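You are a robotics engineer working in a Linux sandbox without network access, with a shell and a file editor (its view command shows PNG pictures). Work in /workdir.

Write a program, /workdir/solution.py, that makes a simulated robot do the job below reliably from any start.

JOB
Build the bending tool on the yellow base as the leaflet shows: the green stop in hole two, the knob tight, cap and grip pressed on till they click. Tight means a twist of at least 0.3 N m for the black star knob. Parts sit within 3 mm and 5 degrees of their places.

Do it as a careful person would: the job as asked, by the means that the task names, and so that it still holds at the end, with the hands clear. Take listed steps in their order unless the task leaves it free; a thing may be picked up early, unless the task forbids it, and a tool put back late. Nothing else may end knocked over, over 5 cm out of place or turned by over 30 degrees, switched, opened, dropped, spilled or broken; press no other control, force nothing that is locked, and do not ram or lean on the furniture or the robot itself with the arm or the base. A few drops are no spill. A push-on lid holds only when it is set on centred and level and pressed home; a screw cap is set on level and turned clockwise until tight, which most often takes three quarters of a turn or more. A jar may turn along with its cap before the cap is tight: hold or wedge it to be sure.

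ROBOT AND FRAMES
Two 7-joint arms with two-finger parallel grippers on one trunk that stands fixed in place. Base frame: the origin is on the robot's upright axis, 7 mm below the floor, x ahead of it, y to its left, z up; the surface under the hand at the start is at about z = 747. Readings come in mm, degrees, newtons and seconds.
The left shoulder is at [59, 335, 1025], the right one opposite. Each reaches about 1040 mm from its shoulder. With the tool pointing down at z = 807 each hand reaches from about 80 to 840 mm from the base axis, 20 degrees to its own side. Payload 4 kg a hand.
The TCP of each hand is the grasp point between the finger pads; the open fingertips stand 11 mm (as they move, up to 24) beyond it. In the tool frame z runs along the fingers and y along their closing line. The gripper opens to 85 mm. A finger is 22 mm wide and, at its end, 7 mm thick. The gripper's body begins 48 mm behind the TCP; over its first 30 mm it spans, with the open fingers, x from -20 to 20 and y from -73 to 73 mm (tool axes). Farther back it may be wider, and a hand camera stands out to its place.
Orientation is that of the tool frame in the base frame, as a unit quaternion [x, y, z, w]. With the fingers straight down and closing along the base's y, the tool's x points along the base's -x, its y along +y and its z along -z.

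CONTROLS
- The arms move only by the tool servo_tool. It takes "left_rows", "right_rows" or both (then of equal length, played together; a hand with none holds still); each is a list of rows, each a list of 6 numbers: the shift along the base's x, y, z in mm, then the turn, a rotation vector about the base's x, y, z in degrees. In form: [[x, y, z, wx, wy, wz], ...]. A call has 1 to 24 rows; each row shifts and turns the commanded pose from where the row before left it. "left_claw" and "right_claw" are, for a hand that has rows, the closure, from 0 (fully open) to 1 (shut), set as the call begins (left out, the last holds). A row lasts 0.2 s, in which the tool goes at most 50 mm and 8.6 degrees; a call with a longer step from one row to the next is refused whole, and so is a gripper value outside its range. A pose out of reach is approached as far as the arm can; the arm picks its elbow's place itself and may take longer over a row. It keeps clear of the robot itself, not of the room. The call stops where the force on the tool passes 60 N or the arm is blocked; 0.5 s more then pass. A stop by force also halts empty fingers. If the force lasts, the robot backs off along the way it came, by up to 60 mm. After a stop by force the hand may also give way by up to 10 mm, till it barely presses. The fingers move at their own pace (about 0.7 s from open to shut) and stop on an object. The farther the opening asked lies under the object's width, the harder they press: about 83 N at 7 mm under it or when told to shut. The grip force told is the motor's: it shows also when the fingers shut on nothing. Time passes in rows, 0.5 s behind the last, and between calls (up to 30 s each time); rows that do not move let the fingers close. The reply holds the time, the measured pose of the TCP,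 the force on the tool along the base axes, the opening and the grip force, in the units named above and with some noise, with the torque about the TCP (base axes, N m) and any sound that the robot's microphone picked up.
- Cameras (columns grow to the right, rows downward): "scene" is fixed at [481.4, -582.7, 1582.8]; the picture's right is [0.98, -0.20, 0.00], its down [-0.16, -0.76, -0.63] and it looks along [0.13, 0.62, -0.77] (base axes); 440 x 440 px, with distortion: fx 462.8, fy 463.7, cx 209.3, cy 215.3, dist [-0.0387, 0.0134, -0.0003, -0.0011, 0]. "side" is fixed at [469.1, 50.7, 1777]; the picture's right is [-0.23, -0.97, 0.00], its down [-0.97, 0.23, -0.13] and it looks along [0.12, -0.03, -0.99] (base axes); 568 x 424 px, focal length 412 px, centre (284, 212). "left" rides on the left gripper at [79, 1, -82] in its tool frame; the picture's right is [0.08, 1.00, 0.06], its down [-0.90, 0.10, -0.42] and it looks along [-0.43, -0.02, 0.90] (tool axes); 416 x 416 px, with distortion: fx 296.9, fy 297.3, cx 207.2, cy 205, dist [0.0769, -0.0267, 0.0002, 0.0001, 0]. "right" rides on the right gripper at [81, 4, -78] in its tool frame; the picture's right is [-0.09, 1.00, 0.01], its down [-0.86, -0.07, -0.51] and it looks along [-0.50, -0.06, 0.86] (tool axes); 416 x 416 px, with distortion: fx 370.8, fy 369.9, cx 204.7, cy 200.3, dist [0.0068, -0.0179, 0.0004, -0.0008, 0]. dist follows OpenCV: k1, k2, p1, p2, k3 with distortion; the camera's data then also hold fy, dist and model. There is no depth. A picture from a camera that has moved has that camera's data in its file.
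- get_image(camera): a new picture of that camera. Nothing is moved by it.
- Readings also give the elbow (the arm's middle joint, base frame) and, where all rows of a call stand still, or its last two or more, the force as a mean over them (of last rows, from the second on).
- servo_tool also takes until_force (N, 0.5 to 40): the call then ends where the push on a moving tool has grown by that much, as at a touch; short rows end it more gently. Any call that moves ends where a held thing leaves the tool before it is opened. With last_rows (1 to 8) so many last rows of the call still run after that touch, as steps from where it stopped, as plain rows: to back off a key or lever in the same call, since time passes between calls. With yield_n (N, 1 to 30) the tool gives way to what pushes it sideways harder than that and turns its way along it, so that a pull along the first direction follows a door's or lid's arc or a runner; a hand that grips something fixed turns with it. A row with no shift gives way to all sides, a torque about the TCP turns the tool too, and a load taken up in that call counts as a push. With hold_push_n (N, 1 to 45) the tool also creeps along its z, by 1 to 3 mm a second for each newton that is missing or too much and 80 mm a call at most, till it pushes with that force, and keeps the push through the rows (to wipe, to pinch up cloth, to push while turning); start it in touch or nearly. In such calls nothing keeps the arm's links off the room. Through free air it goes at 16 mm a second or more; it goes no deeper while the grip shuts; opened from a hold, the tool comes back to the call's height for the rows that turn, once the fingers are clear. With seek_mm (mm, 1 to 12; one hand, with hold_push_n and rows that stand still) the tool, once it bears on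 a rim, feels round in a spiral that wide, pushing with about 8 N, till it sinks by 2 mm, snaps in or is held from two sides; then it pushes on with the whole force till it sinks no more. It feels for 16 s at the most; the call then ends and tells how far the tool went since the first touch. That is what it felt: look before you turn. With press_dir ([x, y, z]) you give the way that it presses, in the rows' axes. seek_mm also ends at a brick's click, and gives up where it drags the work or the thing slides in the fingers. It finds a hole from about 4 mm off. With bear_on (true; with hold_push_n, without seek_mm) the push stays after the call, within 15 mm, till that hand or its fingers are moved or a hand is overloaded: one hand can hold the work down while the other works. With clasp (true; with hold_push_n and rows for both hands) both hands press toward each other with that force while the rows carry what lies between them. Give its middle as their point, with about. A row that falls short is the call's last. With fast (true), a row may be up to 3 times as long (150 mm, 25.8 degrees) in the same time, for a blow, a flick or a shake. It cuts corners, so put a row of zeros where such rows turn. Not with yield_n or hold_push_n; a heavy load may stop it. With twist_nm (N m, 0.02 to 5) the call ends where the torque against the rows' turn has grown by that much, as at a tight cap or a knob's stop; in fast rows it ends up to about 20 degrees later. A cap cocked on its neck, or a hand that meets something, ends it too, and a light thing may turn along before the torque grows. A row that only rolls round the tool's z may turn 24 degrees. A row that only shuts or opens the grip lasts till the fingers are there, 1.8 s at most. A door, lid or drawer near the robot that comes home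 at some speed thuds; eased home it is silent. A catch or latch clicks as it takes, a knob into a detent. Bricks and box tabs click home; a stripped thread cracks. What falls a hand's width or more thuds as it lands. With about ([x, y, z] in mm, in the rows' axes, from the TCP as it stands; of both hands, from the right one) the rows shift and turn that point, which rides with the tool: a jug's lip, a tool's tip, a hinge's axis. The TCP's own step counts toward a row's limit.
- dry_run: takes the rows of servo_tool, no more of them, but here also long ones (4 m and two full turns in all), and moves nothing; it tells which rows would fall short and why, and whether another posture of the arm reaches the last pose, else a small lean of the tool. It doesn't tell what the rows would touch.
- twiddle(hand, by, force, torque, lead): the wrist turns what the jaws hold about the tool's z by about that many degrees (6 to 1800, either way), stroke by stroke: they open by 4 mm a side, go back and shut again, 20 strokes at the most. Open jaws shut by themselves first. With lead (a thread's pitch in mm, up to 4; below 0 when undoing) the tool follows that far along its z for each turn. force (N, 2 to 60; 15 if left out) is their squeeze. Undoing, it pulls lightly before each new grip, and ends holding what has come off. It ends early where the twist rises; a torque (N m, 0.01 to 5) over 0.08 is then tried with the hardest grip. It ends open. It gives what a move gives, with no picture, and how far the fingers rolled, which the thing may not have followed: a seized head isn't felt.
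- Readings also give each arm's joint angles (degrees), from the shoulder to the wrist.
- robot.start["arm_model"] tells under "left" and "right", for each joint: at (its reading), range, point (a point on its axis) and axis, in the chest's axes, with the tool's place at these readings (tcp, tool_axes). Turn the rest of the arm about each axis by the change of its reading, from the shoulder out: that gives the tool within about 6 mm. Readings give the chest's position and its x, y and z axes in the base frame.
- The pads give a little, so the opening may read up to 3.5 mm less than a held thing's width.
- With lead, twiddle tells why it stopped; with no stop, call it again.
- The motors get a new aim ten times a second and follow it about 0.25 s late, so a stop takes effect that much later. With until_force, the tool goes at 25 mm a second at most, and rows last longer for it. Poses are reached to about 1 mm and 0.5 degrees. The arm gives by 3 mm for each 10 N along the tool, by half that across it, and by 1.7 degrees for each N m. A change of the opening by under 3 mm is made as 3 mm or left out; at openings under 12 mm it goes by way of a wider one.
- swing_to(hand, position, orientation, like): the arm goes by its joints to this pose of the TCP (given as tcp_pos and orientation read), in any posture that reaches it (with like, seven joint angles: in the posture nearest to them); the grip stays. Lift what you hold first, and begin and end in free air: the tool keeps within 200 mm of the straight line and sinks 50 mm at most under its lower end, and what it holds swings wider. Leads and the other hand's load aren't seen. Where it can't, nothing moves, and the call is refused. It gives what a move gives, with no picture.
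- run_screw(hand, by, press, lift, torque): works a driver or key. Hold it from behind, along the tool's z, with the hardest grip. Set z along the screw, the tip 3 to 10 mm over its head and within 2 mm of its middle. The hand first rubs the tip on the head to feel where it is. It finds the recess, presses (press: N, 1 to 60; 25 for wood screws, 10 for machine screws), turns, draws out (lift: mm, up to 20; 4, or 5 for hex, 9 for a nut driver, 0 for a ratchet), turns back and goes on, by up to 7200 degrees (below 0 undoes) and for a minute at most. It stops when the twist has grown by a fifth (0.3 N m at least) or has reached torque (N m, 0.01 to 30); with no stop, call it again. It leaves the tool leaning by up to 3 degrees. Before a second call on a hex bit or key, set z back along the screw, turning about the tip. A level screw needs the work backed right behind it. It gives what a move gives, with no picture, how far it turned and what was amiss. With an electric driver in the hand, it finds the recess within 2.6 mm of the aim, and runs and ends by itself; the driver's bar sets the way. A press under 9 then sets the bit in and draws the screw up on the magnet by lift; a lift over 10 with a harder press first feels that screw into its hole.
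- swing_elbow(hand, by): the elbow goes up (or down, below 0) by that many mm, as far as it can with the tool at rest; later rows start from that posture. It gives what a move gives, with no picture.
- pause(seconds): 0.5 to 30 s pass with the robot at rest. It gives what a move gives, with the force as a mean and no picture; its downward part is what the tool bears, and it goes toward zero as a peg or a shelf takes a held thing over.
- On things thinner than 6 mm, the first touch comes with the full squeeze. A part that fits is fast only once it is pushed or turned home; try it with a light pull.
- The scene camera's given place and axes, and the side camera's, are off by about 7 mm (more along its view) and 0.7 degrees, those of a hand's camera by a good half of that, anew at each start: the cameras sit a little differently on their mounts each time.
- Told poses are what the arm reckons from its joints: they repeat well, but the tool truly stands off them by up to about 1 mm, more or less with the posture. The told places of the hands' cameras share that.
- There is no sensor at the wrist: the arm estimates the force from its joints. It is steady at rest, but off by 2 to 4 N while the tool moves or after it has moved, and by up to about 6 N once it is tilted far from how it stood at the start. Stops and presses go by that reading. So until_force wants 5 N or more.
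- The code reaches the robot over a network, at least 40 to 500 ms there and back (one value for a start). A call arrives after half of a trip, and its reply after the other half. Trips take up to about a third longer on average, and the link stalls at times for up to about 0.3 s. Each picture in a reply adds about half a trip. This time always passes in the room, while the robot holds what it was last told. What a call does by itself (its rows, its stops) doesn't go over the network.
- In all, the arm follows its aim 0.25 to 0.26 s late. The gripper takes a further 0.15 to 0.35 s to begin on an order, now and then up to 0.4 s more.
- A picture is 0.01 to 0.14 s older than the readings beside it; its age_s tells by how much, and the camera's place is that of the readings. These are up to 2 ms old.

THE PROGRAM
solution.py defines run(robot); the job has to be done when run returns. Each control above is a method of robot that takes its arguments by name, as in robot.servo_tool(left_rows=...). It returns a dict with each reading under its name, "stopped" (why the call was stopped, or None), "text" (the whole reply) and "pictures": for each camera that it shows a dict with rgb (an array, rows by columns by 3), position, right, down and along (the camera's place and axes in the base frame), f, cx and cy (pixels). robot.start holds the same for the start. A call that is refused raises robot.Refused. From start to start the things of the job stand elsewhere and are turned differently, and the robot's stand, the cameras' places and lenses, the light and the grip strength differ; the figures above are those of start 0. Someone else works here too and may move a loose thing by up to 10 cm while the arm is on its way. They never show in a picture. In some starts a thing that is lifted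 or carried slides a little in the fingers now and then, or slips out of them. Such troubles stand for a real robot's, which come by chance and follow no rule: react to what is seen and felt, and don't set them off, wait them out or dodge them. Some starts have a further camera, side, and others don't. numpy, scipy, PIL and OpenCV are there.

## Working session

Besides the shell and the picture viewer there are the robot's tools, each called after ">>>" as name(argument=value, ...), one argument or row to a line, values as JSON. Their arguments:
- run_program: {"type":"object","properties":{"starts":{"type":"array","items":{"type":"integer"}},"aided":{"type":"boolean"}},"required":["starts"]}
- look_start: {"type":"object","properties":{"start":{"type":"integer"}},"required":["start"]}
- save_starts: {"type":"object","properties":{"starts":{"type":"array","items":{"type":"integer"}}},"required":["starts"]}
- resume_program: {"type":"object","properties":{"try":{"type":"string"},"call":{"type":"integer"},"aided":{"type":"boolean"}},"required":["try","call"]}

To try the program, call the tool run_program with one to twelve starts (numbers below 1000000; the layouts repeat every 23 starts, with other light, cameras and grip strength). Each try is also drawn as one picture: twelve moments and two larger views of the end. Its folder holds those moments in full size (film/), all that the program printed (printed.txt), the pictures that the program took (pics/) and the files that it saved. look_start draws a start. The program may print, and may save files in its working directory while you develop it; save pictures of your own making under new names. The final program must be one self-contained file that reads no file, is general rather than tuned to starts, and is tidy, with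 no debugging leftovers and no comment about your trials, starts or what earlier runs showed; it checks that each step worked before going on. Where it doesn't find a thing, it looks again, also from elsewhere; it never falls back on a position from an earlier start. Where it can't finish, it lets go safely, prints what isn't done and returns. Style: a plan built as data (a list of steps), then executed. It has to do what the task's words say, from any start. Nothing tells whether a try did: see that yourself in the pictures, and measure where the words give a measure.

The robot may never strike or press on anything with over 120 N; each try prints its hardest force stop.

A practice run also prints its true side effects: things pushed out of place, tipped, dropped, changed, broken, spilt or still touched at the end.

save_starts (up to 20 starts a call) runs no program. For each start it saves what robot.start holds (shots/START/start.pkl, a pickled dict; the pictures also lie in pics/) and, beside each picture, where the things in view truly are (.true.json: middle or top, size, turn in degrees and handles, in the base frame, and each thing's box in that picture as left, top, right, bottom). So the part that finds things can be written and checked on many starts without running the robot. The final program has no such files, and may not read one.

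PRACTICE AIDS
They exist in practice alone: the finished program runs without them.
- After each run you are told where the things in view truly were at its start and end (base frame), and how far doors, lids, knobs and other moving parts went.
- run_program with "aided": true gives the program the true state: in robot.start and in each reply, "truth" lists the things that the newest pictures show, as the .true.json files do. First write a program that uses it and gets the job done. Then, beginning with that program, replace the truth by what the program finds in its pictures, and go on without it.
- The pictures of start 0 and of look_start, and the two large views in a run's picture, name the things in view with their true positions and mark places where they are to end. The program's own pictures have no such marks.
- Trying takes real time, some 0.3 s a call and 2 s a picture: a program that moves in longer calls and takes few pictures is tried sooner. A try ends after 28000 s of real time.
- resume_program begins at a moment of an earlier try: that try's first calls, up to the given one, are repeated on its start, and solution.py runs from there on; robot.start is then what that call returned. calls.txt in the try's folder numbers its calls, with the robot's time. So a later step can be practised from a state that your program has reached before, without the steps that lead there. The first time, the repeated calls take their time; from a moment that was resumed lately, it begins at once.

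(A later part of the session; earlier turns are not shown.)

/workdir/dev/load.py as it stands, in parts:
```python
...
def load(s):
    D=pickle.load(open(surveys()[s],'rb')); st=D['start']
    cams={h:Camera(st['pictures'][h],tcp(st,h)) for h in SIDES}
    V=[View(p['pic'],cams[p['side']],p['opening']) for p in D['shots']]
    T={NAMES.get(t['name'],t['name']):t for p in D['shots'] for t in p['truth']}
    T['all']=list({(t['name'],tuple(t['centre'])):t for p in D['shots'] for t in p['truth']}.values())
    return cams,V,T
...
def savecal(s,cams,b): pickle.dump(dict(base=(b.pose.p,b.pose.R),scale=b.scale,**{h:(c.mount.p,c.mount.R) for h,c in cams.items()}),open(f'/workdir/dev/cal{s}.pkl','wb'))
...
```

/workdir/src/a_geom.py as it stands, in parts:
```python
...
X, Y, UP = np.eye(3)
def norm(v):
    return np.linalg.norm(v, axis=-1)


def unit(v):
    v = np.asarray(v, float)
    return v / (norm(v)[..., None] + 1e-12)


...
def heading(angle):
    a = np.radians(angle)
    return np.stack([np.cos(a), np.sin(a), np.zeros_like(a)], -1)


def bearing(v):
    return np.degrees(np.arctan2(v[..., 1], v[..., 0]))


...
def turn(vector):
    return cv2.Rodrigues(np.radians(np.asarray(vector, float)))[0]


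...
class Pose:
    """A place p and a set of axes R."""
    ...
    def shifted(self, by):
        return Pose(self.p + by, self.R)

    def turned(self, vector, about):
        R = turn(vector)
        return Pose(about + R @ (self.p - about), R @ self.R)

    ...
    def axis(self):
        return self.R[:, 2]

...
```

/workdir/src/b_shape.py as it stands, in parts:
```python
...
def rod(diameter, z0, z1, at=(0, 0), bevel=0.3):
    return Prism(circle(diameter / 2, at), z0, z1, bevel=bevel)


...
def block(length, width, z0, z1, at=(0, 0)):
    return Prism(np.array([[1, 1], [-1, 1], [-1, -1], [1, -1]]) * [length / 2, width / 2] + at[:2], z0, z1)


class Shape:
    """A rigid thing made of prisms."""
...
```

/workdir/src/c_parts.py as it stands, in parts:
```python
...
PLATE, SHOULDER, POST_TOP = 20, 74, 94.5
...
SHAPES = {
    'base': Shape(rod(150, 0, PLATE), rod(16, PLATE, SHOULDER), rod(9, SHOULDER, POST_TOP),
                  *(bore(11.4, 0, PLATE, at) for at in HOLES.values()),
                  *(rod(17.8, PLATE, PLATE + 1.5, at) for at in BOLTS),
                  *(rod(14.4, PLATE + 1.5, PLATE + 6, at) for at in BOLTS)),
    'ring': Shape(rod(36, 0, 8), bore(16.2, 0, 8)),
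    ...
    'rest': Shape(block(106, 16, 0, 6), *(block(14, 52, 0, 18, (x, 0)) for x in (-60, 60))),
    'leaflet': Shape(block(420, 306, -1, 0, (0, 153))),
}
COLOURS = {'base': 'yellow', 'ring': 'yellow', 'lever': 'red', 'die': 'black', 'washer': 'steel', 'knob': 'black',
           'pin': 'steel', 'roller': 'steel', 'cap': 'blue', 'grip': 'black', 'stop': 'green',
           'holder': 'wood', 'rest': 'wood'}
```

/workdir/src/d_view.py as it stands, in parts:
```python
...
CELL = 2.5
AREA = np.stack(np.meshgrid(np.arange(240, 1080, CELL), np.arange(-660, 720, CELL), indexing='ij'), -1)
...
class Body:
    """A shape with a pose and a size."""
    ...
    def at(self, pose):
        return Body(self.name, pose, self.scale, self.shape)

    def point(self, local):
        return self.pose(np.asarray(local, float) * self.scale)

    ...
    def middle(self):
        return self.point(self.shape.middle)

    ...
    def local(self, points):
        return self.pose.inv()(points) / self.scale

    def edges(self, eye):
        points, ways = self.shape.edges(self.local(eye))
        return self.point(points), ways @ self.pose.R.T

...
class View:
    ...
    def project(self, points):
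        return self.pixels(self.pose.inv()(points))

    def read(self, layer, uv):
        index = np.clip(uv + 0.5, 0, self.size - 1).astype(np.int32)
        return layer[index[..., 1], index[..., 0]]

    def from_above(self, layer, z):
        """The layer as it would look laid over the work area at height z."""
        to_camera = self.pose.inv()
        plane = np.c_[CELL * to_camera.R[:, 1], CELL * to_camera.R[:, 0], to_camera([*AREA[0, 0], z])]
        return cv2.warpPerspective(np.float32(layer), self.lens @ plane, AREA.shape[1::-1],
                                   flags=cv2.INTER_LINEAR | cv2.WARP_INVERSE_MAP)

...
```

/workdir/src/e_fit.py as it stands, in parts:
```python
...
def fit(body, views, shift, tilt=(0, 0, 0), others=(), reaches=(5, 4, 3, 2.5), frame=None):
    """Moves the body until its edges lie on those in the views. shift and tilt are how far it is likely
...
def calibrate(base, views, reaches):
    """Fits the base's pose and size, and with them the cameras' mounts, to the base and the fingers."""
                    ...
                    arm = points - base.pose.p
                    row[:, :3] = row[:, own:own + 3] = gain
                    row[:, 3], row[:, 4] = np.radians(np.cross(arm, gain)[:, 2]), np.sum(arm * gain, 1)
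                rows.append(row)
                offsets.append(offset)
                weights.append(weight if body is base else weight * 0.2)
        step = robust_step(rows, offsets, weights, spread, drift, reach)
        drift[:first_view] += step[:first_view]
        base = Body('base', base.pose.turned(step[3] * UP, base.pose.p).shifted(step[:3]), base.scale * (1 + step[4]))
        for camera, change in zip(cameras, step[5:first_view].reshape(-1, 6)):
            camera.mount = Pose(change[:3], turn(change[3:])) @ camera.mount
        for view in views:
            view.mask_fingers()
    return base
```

View /workdir/pics/m.png

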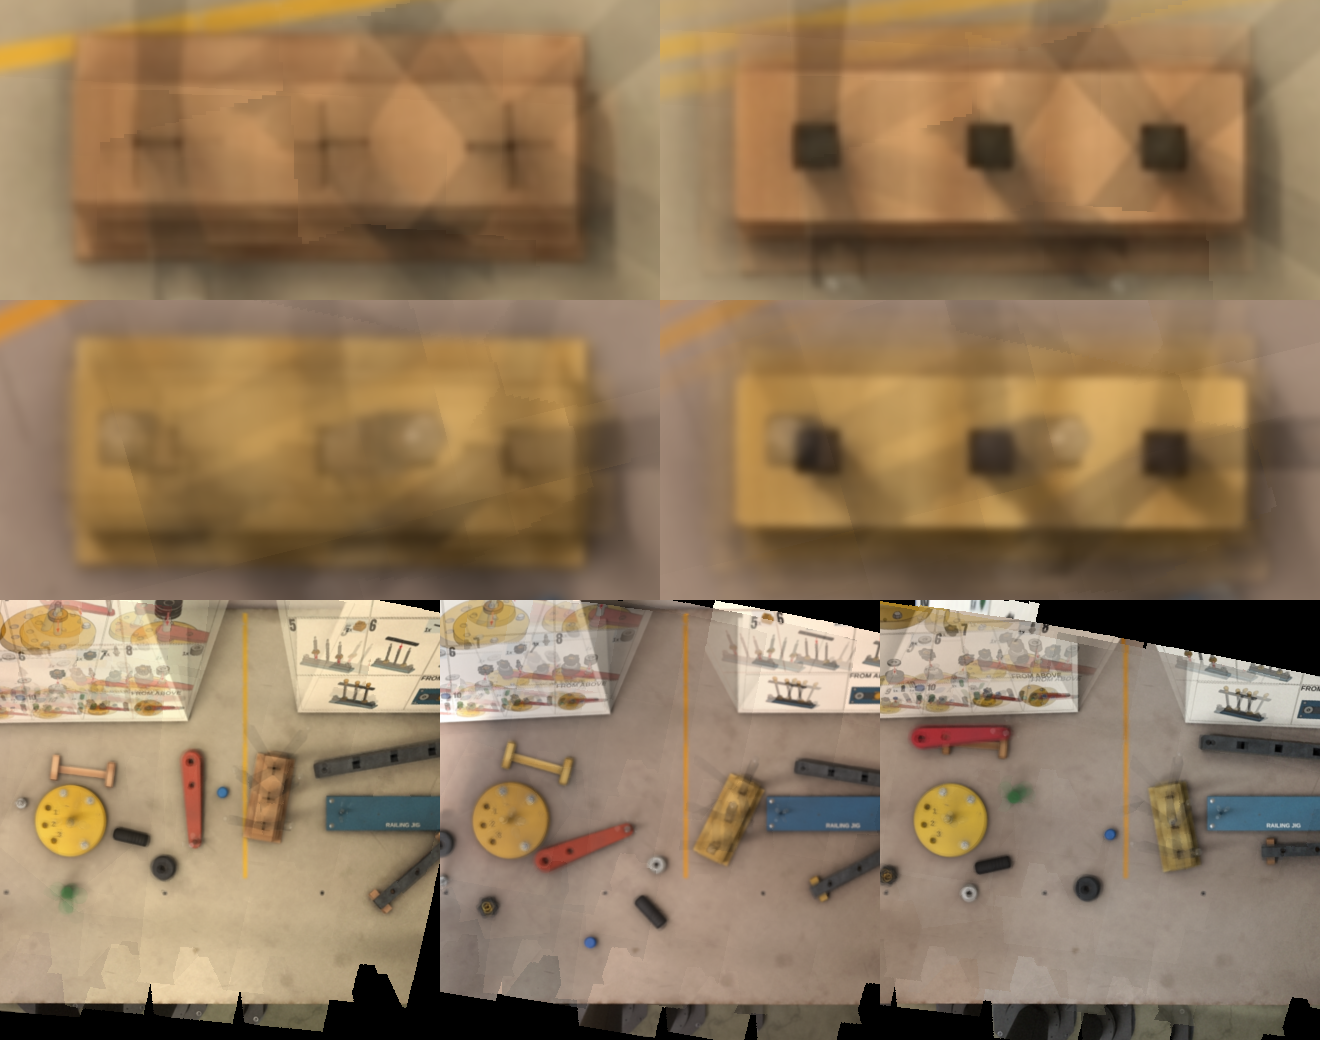

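```bash
cd /workdir && python - <<'EOF'
s=open('src/c_parts.py').read()
s=s.replace('''    'leaflet': Shape(''','''    'stand': Shape(block(170, 76, 0, 4), block(170, 50, 4, 30), *(rod(15, 30, 163, (x, 0)) for x in (-58, 0, 58)),
                   *(rod(8, 163, 177, (x, 0)) for x in (-58, 0, 58))),
    'leaflet': Shape(''')
s=s.replace("""'holder': 'wood', 'rest': 'wood'}""","""'holder': 'wood', 'rest': 'wood', 'stand': 'wood'}""")
open('src/c_parts.py','w').write(s)
s=open('src/e_fit.py').read()
s=s.replace('''        base = Body('base', base.pose.turned(step[3] * UP, base.pose.p).shifted(step[:3]), base.scale * (1 + step[4]))
''','''        base = base.at(base.pose.turned(step[3] * UP, base.pose.p).shifted(step[:3]))
        base.scale *= 1 + step[4]
''')
open('src/e_fit.py','w').write(s)
s=open('src/d_view.py').read()
s=s.replace('''    def from_above(self''','''    def sees(self, body):
        """The share of the body that is in the picture and not behind the fingers."""
        skin = body.shape.skin
        return self.read(self.clear, self.project(body.point(skin[::len(skin) // 60]))).mean()

    def from_above(self''')
open('src/d_view.py','w').write(s)
EOF
cat > src/g_find.py <<'EOF'


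# ---------------------------------------------------------------- finding things

# How a thing may lie: the tilt of its axis, its height over the bench, and the turns worth trying.
ONCE, ROUND, FINE = (0,), range(0, 360, 12), range(0, 360, 4)
USUAL_WAYS = {
    'holder': [(0, 0, FINE[:45])], 'rest': [(0, 0, FINE[:45])], 'stand': [(0, 0, FINE[:45])],
    'ring': [(0, 8, ONCE), (0, 2, ONCE)], 'washer': [(0, 8, ONCE), (0, 2, ONCE)], 'lever': [(3, 2, FINE)],
    'die': [(0, 0, ONCE)], 'knob': [(0, 0, ROUND[:5])], 'pin': [(0, 1, ONCE)], 'roller': [(0, 0, ONCE)],
    'cap': [(0, 0, ONCE)], 'grip': [(90, 0, ROUND[:15])], 'stop': [(0, 0, ONCE)],
}
TUMBLED_WAYS = {
    'die': [(90, 0, ROUND[:15])], 'knob': [(180, 0, ROUND[:5]), (56, 0, ROUND), (90, 0, ROUND)],
    'pin': [(103.5, 0, ROUND)], 'roller': [(90, 0, ROUND[:15])], 'cap': [(90, 0, ROUND[:15])],
    'grip': [(0, 0, ONCE)], 'stop': [(90, 0, ROUND), (180, 0, ONCE)],
}


def least_score(name):
    return 0.17 if name == 'pin' else 0.33


def laid(name, scale, tilt, yaw, spot):
    """The thing with its middle over the spot and its lowest point at the spot's height."""
    body = Body(name, Pose(R=turn(yaw * UP) @ turn(tilt * Y)), 1.0 if name == 'stand' else scale)
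    return body.at(body.pose.shifted(spot - np.r_[body.middle[:2], body.skin[:, 2].min()]))


def overlay(views, layers, z):
    """The mean of the views' layers over the work area at height z."""
    total = sum(view.from_above(layer, z) for view, layer in zip(views, layers))
    return total / (sum(view.from_above(view.clear, z) for view in views) + 0.2)


def edginess(views, z):
    return overlay(views, [cv2.blur(np.abs(view.grain) * view.clear, (21, 21)) * view.clear for view in views], z)


def footprint(body):
    cells = np.rint((body.skin - body.middle)[:, :2] / CELL).astype(int)
    half = np.abs(cells).max(0) + 2
    mask = np.zeros(2 * half + 1, np.float32)
    mask[tuple((cells + half).T)] = 1
    mask = cv2.morphologyEx(mask, cv2.MORPH_CLOSE, np.ones((3, 3)))
    return mask / mask.sum()


def cells_under(bodies):
    mask = np.zeros(AREA.shape[:2], np.uint8)
    for body in bodies:
        cells = np.rint((body.skin[:, :2] - AREA[0, 0]) / CELL)[:, ::-1]
        cv2.fillConvexPoly(mask, cv2.convexHull(cells.astype(np.int32)), 1)
    return mask > 0


def edge_scores(body, views, shifts=np.zeros((1, 3))):
    """How well the body's edges show in the views, for each of these small shifts of it."""
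    total, weight = np.zeros(len(shifts)), 0.3
    for view in views:
        if view.sees(body):
            points, ways = body.edges(view.pose.p)
            points, ways = (a[::len(a) // 70 + 1] for a in (points, ways))
            along = unit(view.project(points + 0.1 * ways) - view.project(points)) @ [1, -1j]
            uv = view.project(points + shifts[:, None])
            clear = view.read(view.clear, uv)
            total += np.mean((view.read(view.grain, uv) * along ** 2).real * clear, 1)
            weight += clear.mean(1)
    return total / weight


def scan(body, views, merit):
    """Tries the body on all cells of some merit; gives (score, merit, body) for the best of each patch."""
    cells = np.argwhere(merit > 0)
    patches = (cells // 20) @ [1000, 1]
    for patch in np.unique(patches):
        index = tuple(cells[patches == patch].T)
        shifts = np.c_[AREA[index] - body.middle[:2], np.zeros(len(index[0]))]
        centre = shifts.mean(0)
        scores = edge_scores(body.at(body.pose.shifted(centre)), views, shifts - centre) * merit[index]
        yield scores.max(), merit[index][scores.argmax()], body.at(body.pose.shifted(shifts[scores.argmax()]))


def grooves(grip, views):
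    """How plainly the grooves, 7 mm apart, show on the half taken for the grip's open end."""
    heights, total = np.arange(9.5, 30.5, 0.5), 0
    for view in views:
        facing = bearing(grip.local(view.pose.p)) + np.arange(-45, 46, 5)
        uv = view.project(grip.point(13 * heading(facing) + heights[:, None, None] * UP))
        if view.read(view.clear, uv).all():
            light = view.read(view.tint, uv)[..., 0].mean(1)
            light -= np.polyval(np.polyfit(heights, light, 2), heights)
            total += abs(light @ np.exp(2j * np.pi * heights / 7))
    return total


def fit_loose(body, views):
    """Fits a thing that lies loose, seen from several sides."""
    views = [view for view in views if view.sees(body)]
    tilt = 6 if body.name == 'lever' else 0

    def refit(guess):
        return fit(guess, views, (5, 5, 3), (tilt, tilt, 8), reaches=(7, 5, 3, 2.5), frame=Pose(guess.middle))

    body, share = refit(body)
    if body.name == 'grip' and body.pose.axis[2] < 0.5:
        reverse = body.at(body.pose.turned(180 * UP, body.middle))
        return refit(max(body, reverse, key=lambda grip: grooves(grip, views)))
    return refit(body) if body.name == 'lever' else (body, share)


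def candidates(name, ways, views, base, free, count=6):
    """The likeliest poses of the thing, each as (score, body)."""
    layers = [view.colour(COLOURS[name]) for view in views]
    bench, found, best = base.pose.p[2], [], []
    for tilt, height, yaws in ways:
        bodies = [laid(name, base.scale, tilt, yaw, (bench + height) * UP) for yaw in yaws]
        z = np.median(bodies[0].skin[:, 2])
        colour, edgy = overlay(views, layers, z) * free, edginess(views, z)
        masks = [footprint(body) for body in bodies]
        covers = [cv2.filter2D(np.float32(colour), -1, mask) for mask in masks]
        least = 0.2
        if len(yaws) > 5 and COLOURS[name] != 'steel':
            least = np.maximum(0.4, 0.9 * ndimage.maximum_filter(np.max(covers, 0), max(masks[0].shape) // 2))
        for body, mask, cover in zip(bodies, masks, covers):
            if (cover > least).any():
                likely = (cover > least) & (cv2.filter2D(edgy, -1, mask) > 0.08)
                found += scan(body, views, np.sqrt(cover * likely))
    for _, merit, body in sorted(found, key=lambda item: -item[0]):
        if len(best) < count and all(norm(body.pose.p - other.pose.p) > 15 for _, other in best):
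            best.append((merit, body))
    fitted = [(merit, *fit_loose(body, views)) for merit, body in best]
    return [(merit * np.sqrt(share * max(0, edge_scores(body, views)[0])), body) for merit, body, share in fitted]


def overlap(a, b):
    """Whether two bodies take up much of the same room."""
    def inside(body, other):
        points = other.local(body.skin[::5])
        return np.any([s.covers(points[:, :2]) & (points[:, 2] > s.z0 + 1) & (points[:, 2] < s.z1 - 1)
                       for s in other.shape.solids], 0).mean()
    return max(inside(a, b), inside(b, a)) > 0.15 or \
        ('wood' not in (COLOURS.get(a.name), COLOURS.get(b.name)) and norm((a.middle - b.middle)[:2]) < 14)


def find_things(ways, views, base, known):
    """Finds the things named in ways beside the known bodies; where two claim a place, the likelier gets it."""
    free = ~cells_under([body for body in known if COLOURS.get(body.name) != 'wood'])
    free &= (norm(AREA - base.pose.p[:2]) < 560) & (sum(view.from_above(view.clear, base.pose.p[2]) for view in views) > 1.5)
    claims = [claim for name in ways for claim in candidates(name, ways[name], views, base, free)]
    found = {}
    for score, body in sorted(claims, key=lambda claim: -claim[0]):
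        if body.name not in found and score > least_score(body.name) \
                and not any(overlap(body, other) for other in [*known, *found.values()]):
            found[body.name] = body
            body.score = score  # DEV
    return found


def spot_base(views, z):
    """Roughly where the yellow base is."""
    yellow = ndimage.gaussian_filter(overlay(views, [view.colour('yellow') ** 2 for view in views], z), 45 / CELL)
    return np.r_[AREA.reshape(-1, 2)[yellow.argmax()], z]


def measure_base(spot, views):
    """The base as seen from near by; None if that isn't the base."""
    prisms = SHAPES['base'].prisms
    views = [view for view in views if view.read(view.clear, view.project(spot))]
    disc = calibrate(Body('base', Pose(spot - PLATE * UP), 1.0, Shape(*prisms[:3])), views, (24, 24, 16, 12, 8, 6))
    marks = Body('base', disc.pose, disc.scale, Shape(*prisms[3:9]))
    pose = max((Pose(disc.pose.p, turn(yaw * UP)) for yaw in FINE), key=lambda p: edge_scores(marks.at(p), views[-8:])[0])
    base = calibrate(Body('base', pose, disc.scale), views, (8, 6, 4, 3, 2.5, 2.5))
    return base if edge_scores(marks.at(base.pose), views)[0] > 0.5 else None


def find_leaflet(views, base):
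    """The leaflet, which leans back behind the base and about square to it."""
    offset = (AREA - base.pose.p[:2]) @ base.pose.R[:2, :2]
    behind = 1.0 * (np.abs(offset - [30, 280]) < [130, 70]).all(2)
    guesses = [laid('leaflet', 1.0, 0, 0, base.pose.p).at(Pose(base.pose.p, turn(yaw * UP) @ base.pose.R @ turn(60 * X)))
               for yaw in np.arange(-6, 6.1, 1.5)]
    _, _, leaflet = max((hit for guess in guesses for hit in scan(guess, views, behind)), key=lambda hit: hit[0])
    return fit(leaflet, views, (5, 5, 0), (0, 0, 2), reaches=(8, 6, 4, 3), frame=Pose(leaflet.pose.p))[0]
EOF
sed -i "s/laid('leaflet', 1.0, 0, 0, base.pose.p).at(Pose(base.pose.p, turn(yaw \* UP) @ base.pose.R @ turn(60 \* X)))/Body('leaflet', Pose(base.pose.p, turn(yaw * UP) @ base.pose.R @ turn(60 * X)), 1.0)/" src/g_find.py
cat > dev/t2.py <<'EOF'
exec(open('/workdir/dev/load.py').read())
TN={'holder':'pin holder','rest':'lever rest','stand':'bar stand'}
for s in [int(a) for a in sys.argv[1:]]:
    t=time.time(); cams,V,T=load(s); b=measure_base(spot_base(V[:18],760),V); savecal(s,cams,b); t1=time.time()-t
    L=find_leaflet(V[:18],b); t2=time.time()-t; F=find_things(USUAL_WAYS,V,b,[b,L]); out=[]
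    for n in USUAL_WAYS:
        tt=T.get(TN.get(n,n))
        out.append(f"{n} MISSING" if n not in F else f"{n[:4]} {F[n].score:.2f} "+(f"{norm(F[n].middle[:2]-tt['centre'][:2]):.1f}" if tt else '?'))
    lf=T['bending tool leaflet']
    print(s,f'{t1:.0f},{t2:.0f},{time.time()-t:.0f}s leaf {norm((L.pose.p+99*heading(L.pose.yaw+90)-lf["centre"])[:2]):.0f}','|'.join(out),flush=True)
EOF
export OMP_NUM_THREADS=1 OPENBLAS_NUM_THREADS=1; python dev/t2.py 1 2 4 5 6 7 8 & python dev/t2.py 9 10 11 12 13 14; wait
```

```text
9 3,5,27s leaf 4 hold 0.58 0.9|rest 0.69 0.5|stan 0.60 0.5|ring 0.65 1.0|wash 0.49 0.7|leve 0.67 0.6|die 0.60 1.0|knob 0.59 0.9|pin 0.43 0.9|roll 0.59 0.9|cap 0.68 1.0|grip 0.61 1.4|stop 0.64 1.0
1 3,5,29s leaf 4 hold 0.65 1.0|rest 0.69 0.4|stan 0.56 0.9|ring 0.67 1.0|wash 0.65 0.9|leve 0.75 0.6|die 0.72 1.4|knob 0.63 0.8|pin 0.43 0.5|roll 0.62 0.6|cap 0.77 1.4|grip 0.68 0.5|stop 0.72 0.9
10 3,5,26s leaf 3 hold 0.57 0.5|rest MISSING|stan 0.55 0.3|ring 0.66 0.3|wash 0.59 0.5|leve 0.71 1.4|die 0.56 0.2|knob 0.54 0.9|pin 0.41 1.0|roll 0.60 1.1|cap 0.70 1.1|grip 0.68 0.8|stop 0.62 0.6
2 3,6,32s leaf 3 hold 0.66 0.7|rest 0.66 0.5|stan 0.59 1.0|ring 0.65 1.1|wash 0.61 0.4|leve 0.68 0.5|die 0.68 0.5|knob 0.65 1.0|pin 0.37 0.2|roll 0.51 0.3|cap 0.69 1.3|grip 0.70 0.4|stop 0.70 0.2
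11 2,5,30s leaf 3 hold 0.59 0.8|rest MISSING|stan 0.57 1.3|ring 0.70 0.9|wash 0.67 0.0|leve 0.68 1.0|die 0.63 1.3|knob 0.57 0.9|pin 0.44 0.6|roll 0.54 1.5|cap 0.69 1.4|grip 0.66 1.2|stop 0.68 0.7
4 3,5,26s leaf 4 hold 0.64 0.4|rest 0.39 0.5|stan 0.57 1.5|ring 0.71 0.7|wash 0.64 0.3|leve 0.73 0.9|die 0.65 0.6|knob 0.61 0.9|pin 0.40 1.2|roll 0.57 0.3|cap 0.72 0.5|grip 0.63 0.6|stop 0.69 0.9
12 3,5,25s leaf 4 hold 0.64 0.3|rest 0.58 0.4|stan 0.53 0.4|ring 0.69 0.6|wash 0.52 0.3|leve 0.72 0.5|die 0.71 0.6|knob 0.66 0.3|pin 0.26 0.7|roll 0.53 0.3|cap 0.72 0.6|grip 0.58 0.7|stop 0.69 0.4
5 3,5,25s leaf 4 hold 0.65 0.3|rest 0.44 0.5|stan 0.61 0.6|ring 0.72 0.6|wash 0.56 0.3|leve 0.74 0.2|die 0.71 0.9|knob 0.66 0.7|pin 0.37 0.2|roll 0.44 0.2|cap 0.71 0.8|grip 0.66 0.6|stop 0.69 0.3
13 2,4,26s leaf 3 hold 0.64 1.1|rest 0.42 0.3|stan 0.55 0.9|ring 0.63 0.7|wash 0.54 1.0|leve 0.54 3.8|die 0.70 0.5|knob 0.66 0.3|pin 0.39 0.3|roll 0.57 1.2|cap 0.73 1.3|grip 0.73 0.6|stop 0.60 0.4
6 3,5,24s leaf 2 hold 0.56 1.0|rest 0.59 1.2|stan 0.54 0.6|ring 0.68 0.8|wash 0.55 0.6|leve 0.68 1.6|die 0.68 0.2|knob 0.62 1.2|pin 0.28 0.1|roll 0.41 1.2|cap 0.71 0.7|grip 0.60 0.2|stop 0.61 1.0
7 3,4,23s leaf 4 hold 0.65 0.1|rest MISSING|stan 0.48 1.0|ring 0.71 0.6|wash 0.65 0.7|leve 0.75 0.4|die 0.65 0.3|knob 0.61 0.4|pin 0.45 0.5|roll 0.53 0.1|cap 0.75 0.4|grip 0.67 0.5|stop 0.63 0.2
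14 3,5,27s leaf 4 hold 0.67 0.9|rest MISSING|stan 0.54 0.6|ring 0.70 0.4|wash 0.59 0.4|leve 0.73 0.2|die 0.68 0.2|knob 0.67 0.8|pin 0.30 1.2|roll 0.49 0.2|cap 0.64 1.1|grip 0.74 0.9|stop 0.63 0.4
8 3,5,23s leaf 4 hold 0.61 0.6|rest MISSING|stan 0.51 0.4|ring 0.65 1.1|wash 0.68 0.9|leve 0.72 0.3|die 0.67 1.2|knob 0.60 0.5|pin 0.28 0.5|roll 0.56 1.3|cap 0.71 0.9|grip 0.71 0.7|stop 0.65 0.4
```

```bash
cd /workdir && ls && cat build.sh && wc -l src/*.py
```

```text
__pycache__
basepos.py
build.sh
dev
lib0.py
lib1.py
mont.py
pics
runs
shots
solution.py
src
start0
truth.py
#!/bin/sh
# build.sh [extra.py]: concatenates the sources (and an optional development tail) into solution.py
cd /workdir && cat src/*.py $1 > solution.py && python -m py_compile solution.py
   86 src/a_geom.py
  100 src/b_shape.py
   43 src/c_parts.py
  171 src/d_view.py
   85 src/e_fit.py
  114 src/f_arm.py
  184 src/g_find.py
  783 total
```

```bash
cd /workdir && cat src/a_geom.py src/b_shape.py src/c_parts.py
```

```text
import itertools

import cv2
import numpy as np
from scipy import ndimage
from scipy.spatial import cKDTree
from scipy.spatial.transform import Rotation

# ---------------------------------------------------------------- geometry (mm, degrees)

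X, Y, UP = np.eye(3)


def norm(v):
    return np.linalg.norm(v, axis=-1)


def unit(v):
    v = np.asarray(v, float)
    return v / (norm(v)[..., None] + 1e-12)


def wrap(angle, period=360):
    return (angle + period / 2) % period - period / 2


def ramp(value, zero, one):
    return np.clip((value - zero) / (one - zero), 0, 1)


def heading(angle):
    a = np.radians(angle)
    return np.stack([np.cos(a), np.sin(a), np.zeros_like(a)], -1)


def bearing(v):
    return np.degrees(np.arctan2(v[..., 1], v[..., 0]))


def angle_between(a, b):
    return np.degrees(np.arctan2(norm(np.cross(a, b)), a @ b))


def turn(vector):
    return cv2.Rodrigues(np.radians(np.asarray(vector, float)))[0]


def turn_vector(matrix):
    return Rotation.from_matrix(matrix).as_rotvec(degrees=True)


def swing(a, b):
    """The rotation vector of the least turn that takes direction a to direction b."""
    return unit(np.cross(a, b)) * angle_between(a, b)


class Pose:
    """A place p and a set of axes R."""

    def __init__(self, p=(0, 0, 0), R=None):
        self.p = np.array(p, float)
        self.R = np.eye(3) if R is None else R

    def __call__(self, points):
        return np.asarray(points, float) @ self.R.T + self.p

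    def __matmul__(self, other):
        return Pose(self(other.p), self.R @ other.R)

    def inv(self):
        return Pose(-self.p @ self.R, self.R.T)

    def shifted(self, by):
        return Pose(self.p + by, self.R)

    def turned(self, vector, about):
        R = turn(vector)
        return Pose(about + R @ (self.p - about), R @ self.R)

    @property
    def axis(self):
        return self.R[:, 2]

    @property
    def yaw(self):
        return bearing(self.R[:, 0])


# ---------------------------------------------------------------- shapes

class Prism:
    """An outline (anticlockwise) drawn up from z0 to z1; a bore if hollow."""

    def __init__(self, outline, z0, z1, hollow=False, bevel=0.3):
        closed = np.vstack([outline, outline[:1]])
        run = np.r_[0, np.cumsum(norm(np.diff(closed, axis=0)))]
        at = np.linspace(0, run[-1], int(np.clip(run[-1] / 1.5, 24, 200)), endpoint=False)
        self.ring = np.stack([np.interp(at, run, c) for c in closed.T], 1)
        self.pitch = at[1]
        self.tangent = unit(np.roll(self.ring, -1, 0) - np.roll(self.ring, 1, 0))
        self.normal = self.tangent[:, ::-1] * [1, -1]
        self.z0, self.z1, self.hollow, self.bevel = z0, z1, hollow, bevel
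        self.centre = self.ring.mean(0)
        inner = self.ring - self.centre - (bevel + 0.15) * self.normal
        self.radii = np.interp(np.arange(-180, 181), bearing(inner), norm(inner), period=360)

    def covers(self, xy):
        d = xy - self.centre
        return norm(d) < self.radii[np.rint(bearing(d)).astype(int) + 180]

    def edges(self, eye):
        """Points and directions of the rims and side outlines that face the eye."""
        facing = np.sum((eye[:2] - self.ring) * self.normal, 1) > 0
        rim = self.ring + self.normal * (self.bevel if self.hollow else -self.bevel)
        points, ways = [], []
        for z, open_to_eye in ((self.z1 - self.bevel, eye[2] > self.z1), (self.z0 + self.bevel, eye[2] < self.z0)):
            seen = (facing & (not self.hollow)) | open_to_eye
            points.append(np.c_[rim[seen], np.full(seen.sum(), z)])
            ways.append(np.c_[self.tangent[seen], np.zeros(seen.sum())])
        if not self.hollow:
            heights = np.arange(self.z0 + 1.5, self.z1 - 1, max(self.pitch, 1.5))
            for i in np.flatnonzero(facing != np.roll(facing, 1)):
                points.append(np.c_[np.tile(self.ring[i], (len(heights), 1)), heights])
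                ways.append(np.tile(UP, (len(heights), 1)))
        return np.vstack(points), np.vstack(ways)

    def hides(self, points, eye):
        ray = unit(eye - points)
        rise = np.where(np.abs(ray[:, 2]) < 1e-6, 1e-6, ray[:, 2])
        ends = (np.array([[self.z0 + self.bevel + 0.1], [self.z1 - self.bevel - 0.1]]) - points[:, 2]) / rise
        flat = np.maximum(norm(ray[:, :2]), 1e-6)
        nearest = np.sum((self.centre - points[:, :2]) * ray[:, :2], 1) / flat ** 2
        first = np.maximum(np.maximum(ends.min(0), 0.2), nearest - self.radii.max() / flat)
        last = np.minimum(np.minimum(ends.max(0), norm(eye - points)), nearest + self.radii.max() / flat)
        hidden = last > first
        t = first[hidden, None] + (last - first)[hidden, None] * np.linspace(0, 1, 7)
        hidden[hidden] = self.covers(points[hidden, None, :2] + t[..., None] * ray[hidden, None, :2]).any(1)
        return hidden

    def skin(self, step):
        """Points all over the surface."""
        ring = self.ring[::max(1, int(step / self.pitch))]
        face = grid(self.centre, self.radii.max(), step)
        face = face[self.covers(face)]
        layers = [(ring, z) for z in np.linspace(self.z0, self.z1, int((self.z1 - self.z0) / step) + 2)]
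        return np.vstack([np.c_[xy, np.full(len(xy), z)] for xy, z in layers + [(face, self.z0), (face, self.z1)]])


def grid(centre, half, step):
    line = np.arange(-int(half / step), int(half / step) + 1) * step
    return np.stack(np.meshgrid(line, line, indexing='ij'), -1).reshape(-1, 2) + centre[:2]


def circle(radius, at=(0, 0)):
    return heading(np.arange(0, 360, 3.))[:, :2] * np.reshape(radius, (-1, 1)) + at[:2]


def rod(diameter, z0, z1, at=(0, 0), bevel=0.3):
    return Prism(circle(diameter / 2, at), z0, z1, bevel=bevel)


def bore(diameter, z0, z1, at=(0, 0)):
    return Prism(circle(diameter / 2, at), z0, z1, hollow=True)


def block(length, width, z0, z1, at=(0, 0)):
    return Prism(np.array([[1, 1], [-1, 1], [-1, -1], [1, -1]]) * [length / 2, width / 2] + at[:2], z0, z1)


class Shape:
    """A rigid thing made of prisms."""

    def __init__(self, *prisms):
        self.prisms = prisms
        self.solids = [p for p in prisms if not p.hollow]
        step = max(2, max(p.radii.max() for p in prisms) / 30)
        self.skin = np.vstack([p.skin(step) for p in self.solids])
        self.middle = (self.skin.min(0) + self.skin.max(0)) / 2

    def hides(self, points, eye):
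        return np.any([s.hides(points, eye) for s in self.solids], 0)

    def edges(self, eye):
        points, ways = (np.vstack(a) for a in zip(*(p.edges(eye) for p in self.prisms)))
        seen = ~self.hides(points, eye)
        return points[seen], ways[seen]


# ---------------------------------------------------------------- the kit, at its nominal size

PLATE, SHOULDER, POST_TOP = 20, 74, 94.5
HOLES = {number: 55 * heading(angle) for number, angle in ((1, 150), (2, 190), (3, 230))}
BOLTS = [60 * heading(angle) for angle in (105, 45, -60)]
LEVER_TOP, ROLLER_SEAT, SPIGOT, SPIGOT_TOP = 22, 52, 175, 62


def lever_outline():
    ends = np.vstack([circle(22), circle(13, (SPIGOT, 0))]).astype(np.float32)
    return cv2.convexHull(ends)[:, 0].astype(float)


SHAPES = {
    'base': Shape(rod(150, 0, PLATE), rod(16, PLATE, SHOULDER), rod(9, SHOULDER, POST_TOP),
                  *(bore(11.4, 0, PLATE, at) for at in HOLES.values()),
                  *(rod(17.8, PLATE, PLATE + 1.5, at) for at in BOLTS),
                  *(rod(14.4, PLATE + 1.5, PLATE + 6, at) for at in BOLTS)),
    'ring': Shape(rod(36, 0, 8), bore(16.2, 0, 8)),
    'lever': Shape(rod(36, 0, 14), Prism(lever_outline(), 14, LEVER_TOP),
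                   rod(12, LEVER_TOP, SPIGOT_TOP, (SPIGOT, 0), bevel=0.6),
                   bore(15.8, 0, LEVER_TOP), bore(11.8, 14, LEVER_TOP, (ROLLER_SEAT, 0))),
    'die': Shape(rod(50, 0, 6.5), rod(44, 6.5, 17.5), rod(50, 17.5, 24), bore(15.6, 0, 24)),
    'washer': Shape(rod(34, 0, 6), bore(10.4, 0, 6)),
    'knob': Shape(rod(23.5, 0, 12.5), Prism(circle(18.4 + 2.45 * np.cos(np.radians(np.arange(0, 360, 3) * 6))), 12.5, 24),
                  bore(17, 0, 24), bore(10, 0, 24)),
    'pin': Shape(rod(12, 0, 14), rod(22, 14, 17), rod(12, 17, 37.5), rod(7.6, 37.5, 47)),
    'roller': Shape(rod(32, 0, 20), bore(11.8, 0, 20)),
    'cap': Shape(rod(22, 0, 14, bevel=0.6)),
    'grip': Shape(rod(25.8, 0, 68.3), rod(19, 68.3, 72)),
    'stop': Shape(rod(11.6, 0, 14), rod(28, 14, 68, bevel=0.4)),
    'holder': Shape(block(224, 84, 0, 3), block(99, 35, 3, 17), *(bore(13, 3, 17, (x, 0)) for x in (-32, 32)),
                    *(rod(9, 3, 13, (x, 0)) for x in (-88, 88))),
    'rest': Shape(block(106, 16, 0, 6), *(block(14, 52, 0, 18, (x, 0)) for x in (-60, 60))),
    'stand': Shape(block(170, 76, 0, 4), block(170, 50, 4, 30), *(rod(15, 30, 163, (x, 0)) for x in (-58, 0, 58)),
                   *(rod(8, 163, 177, (x, 0)) for x in (-58, 0, 58))),
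    'leaflet': Shape(block(420, 306, -1, 0, (0, 153))),
}
COLOURS = {'base': 'yellow', 'ring': 'yellow', 'lever': 'red', 'die': 'black', 'washer': 'steel', 'knob': 'black',
           'pin': 'steel', 'roller': 'steel', 'cap': 'blue', 'grip': 'black', 'stop': 'green',
           'holder': 'wood', 'rest': 'wood', 'stand': 'wood'}
```

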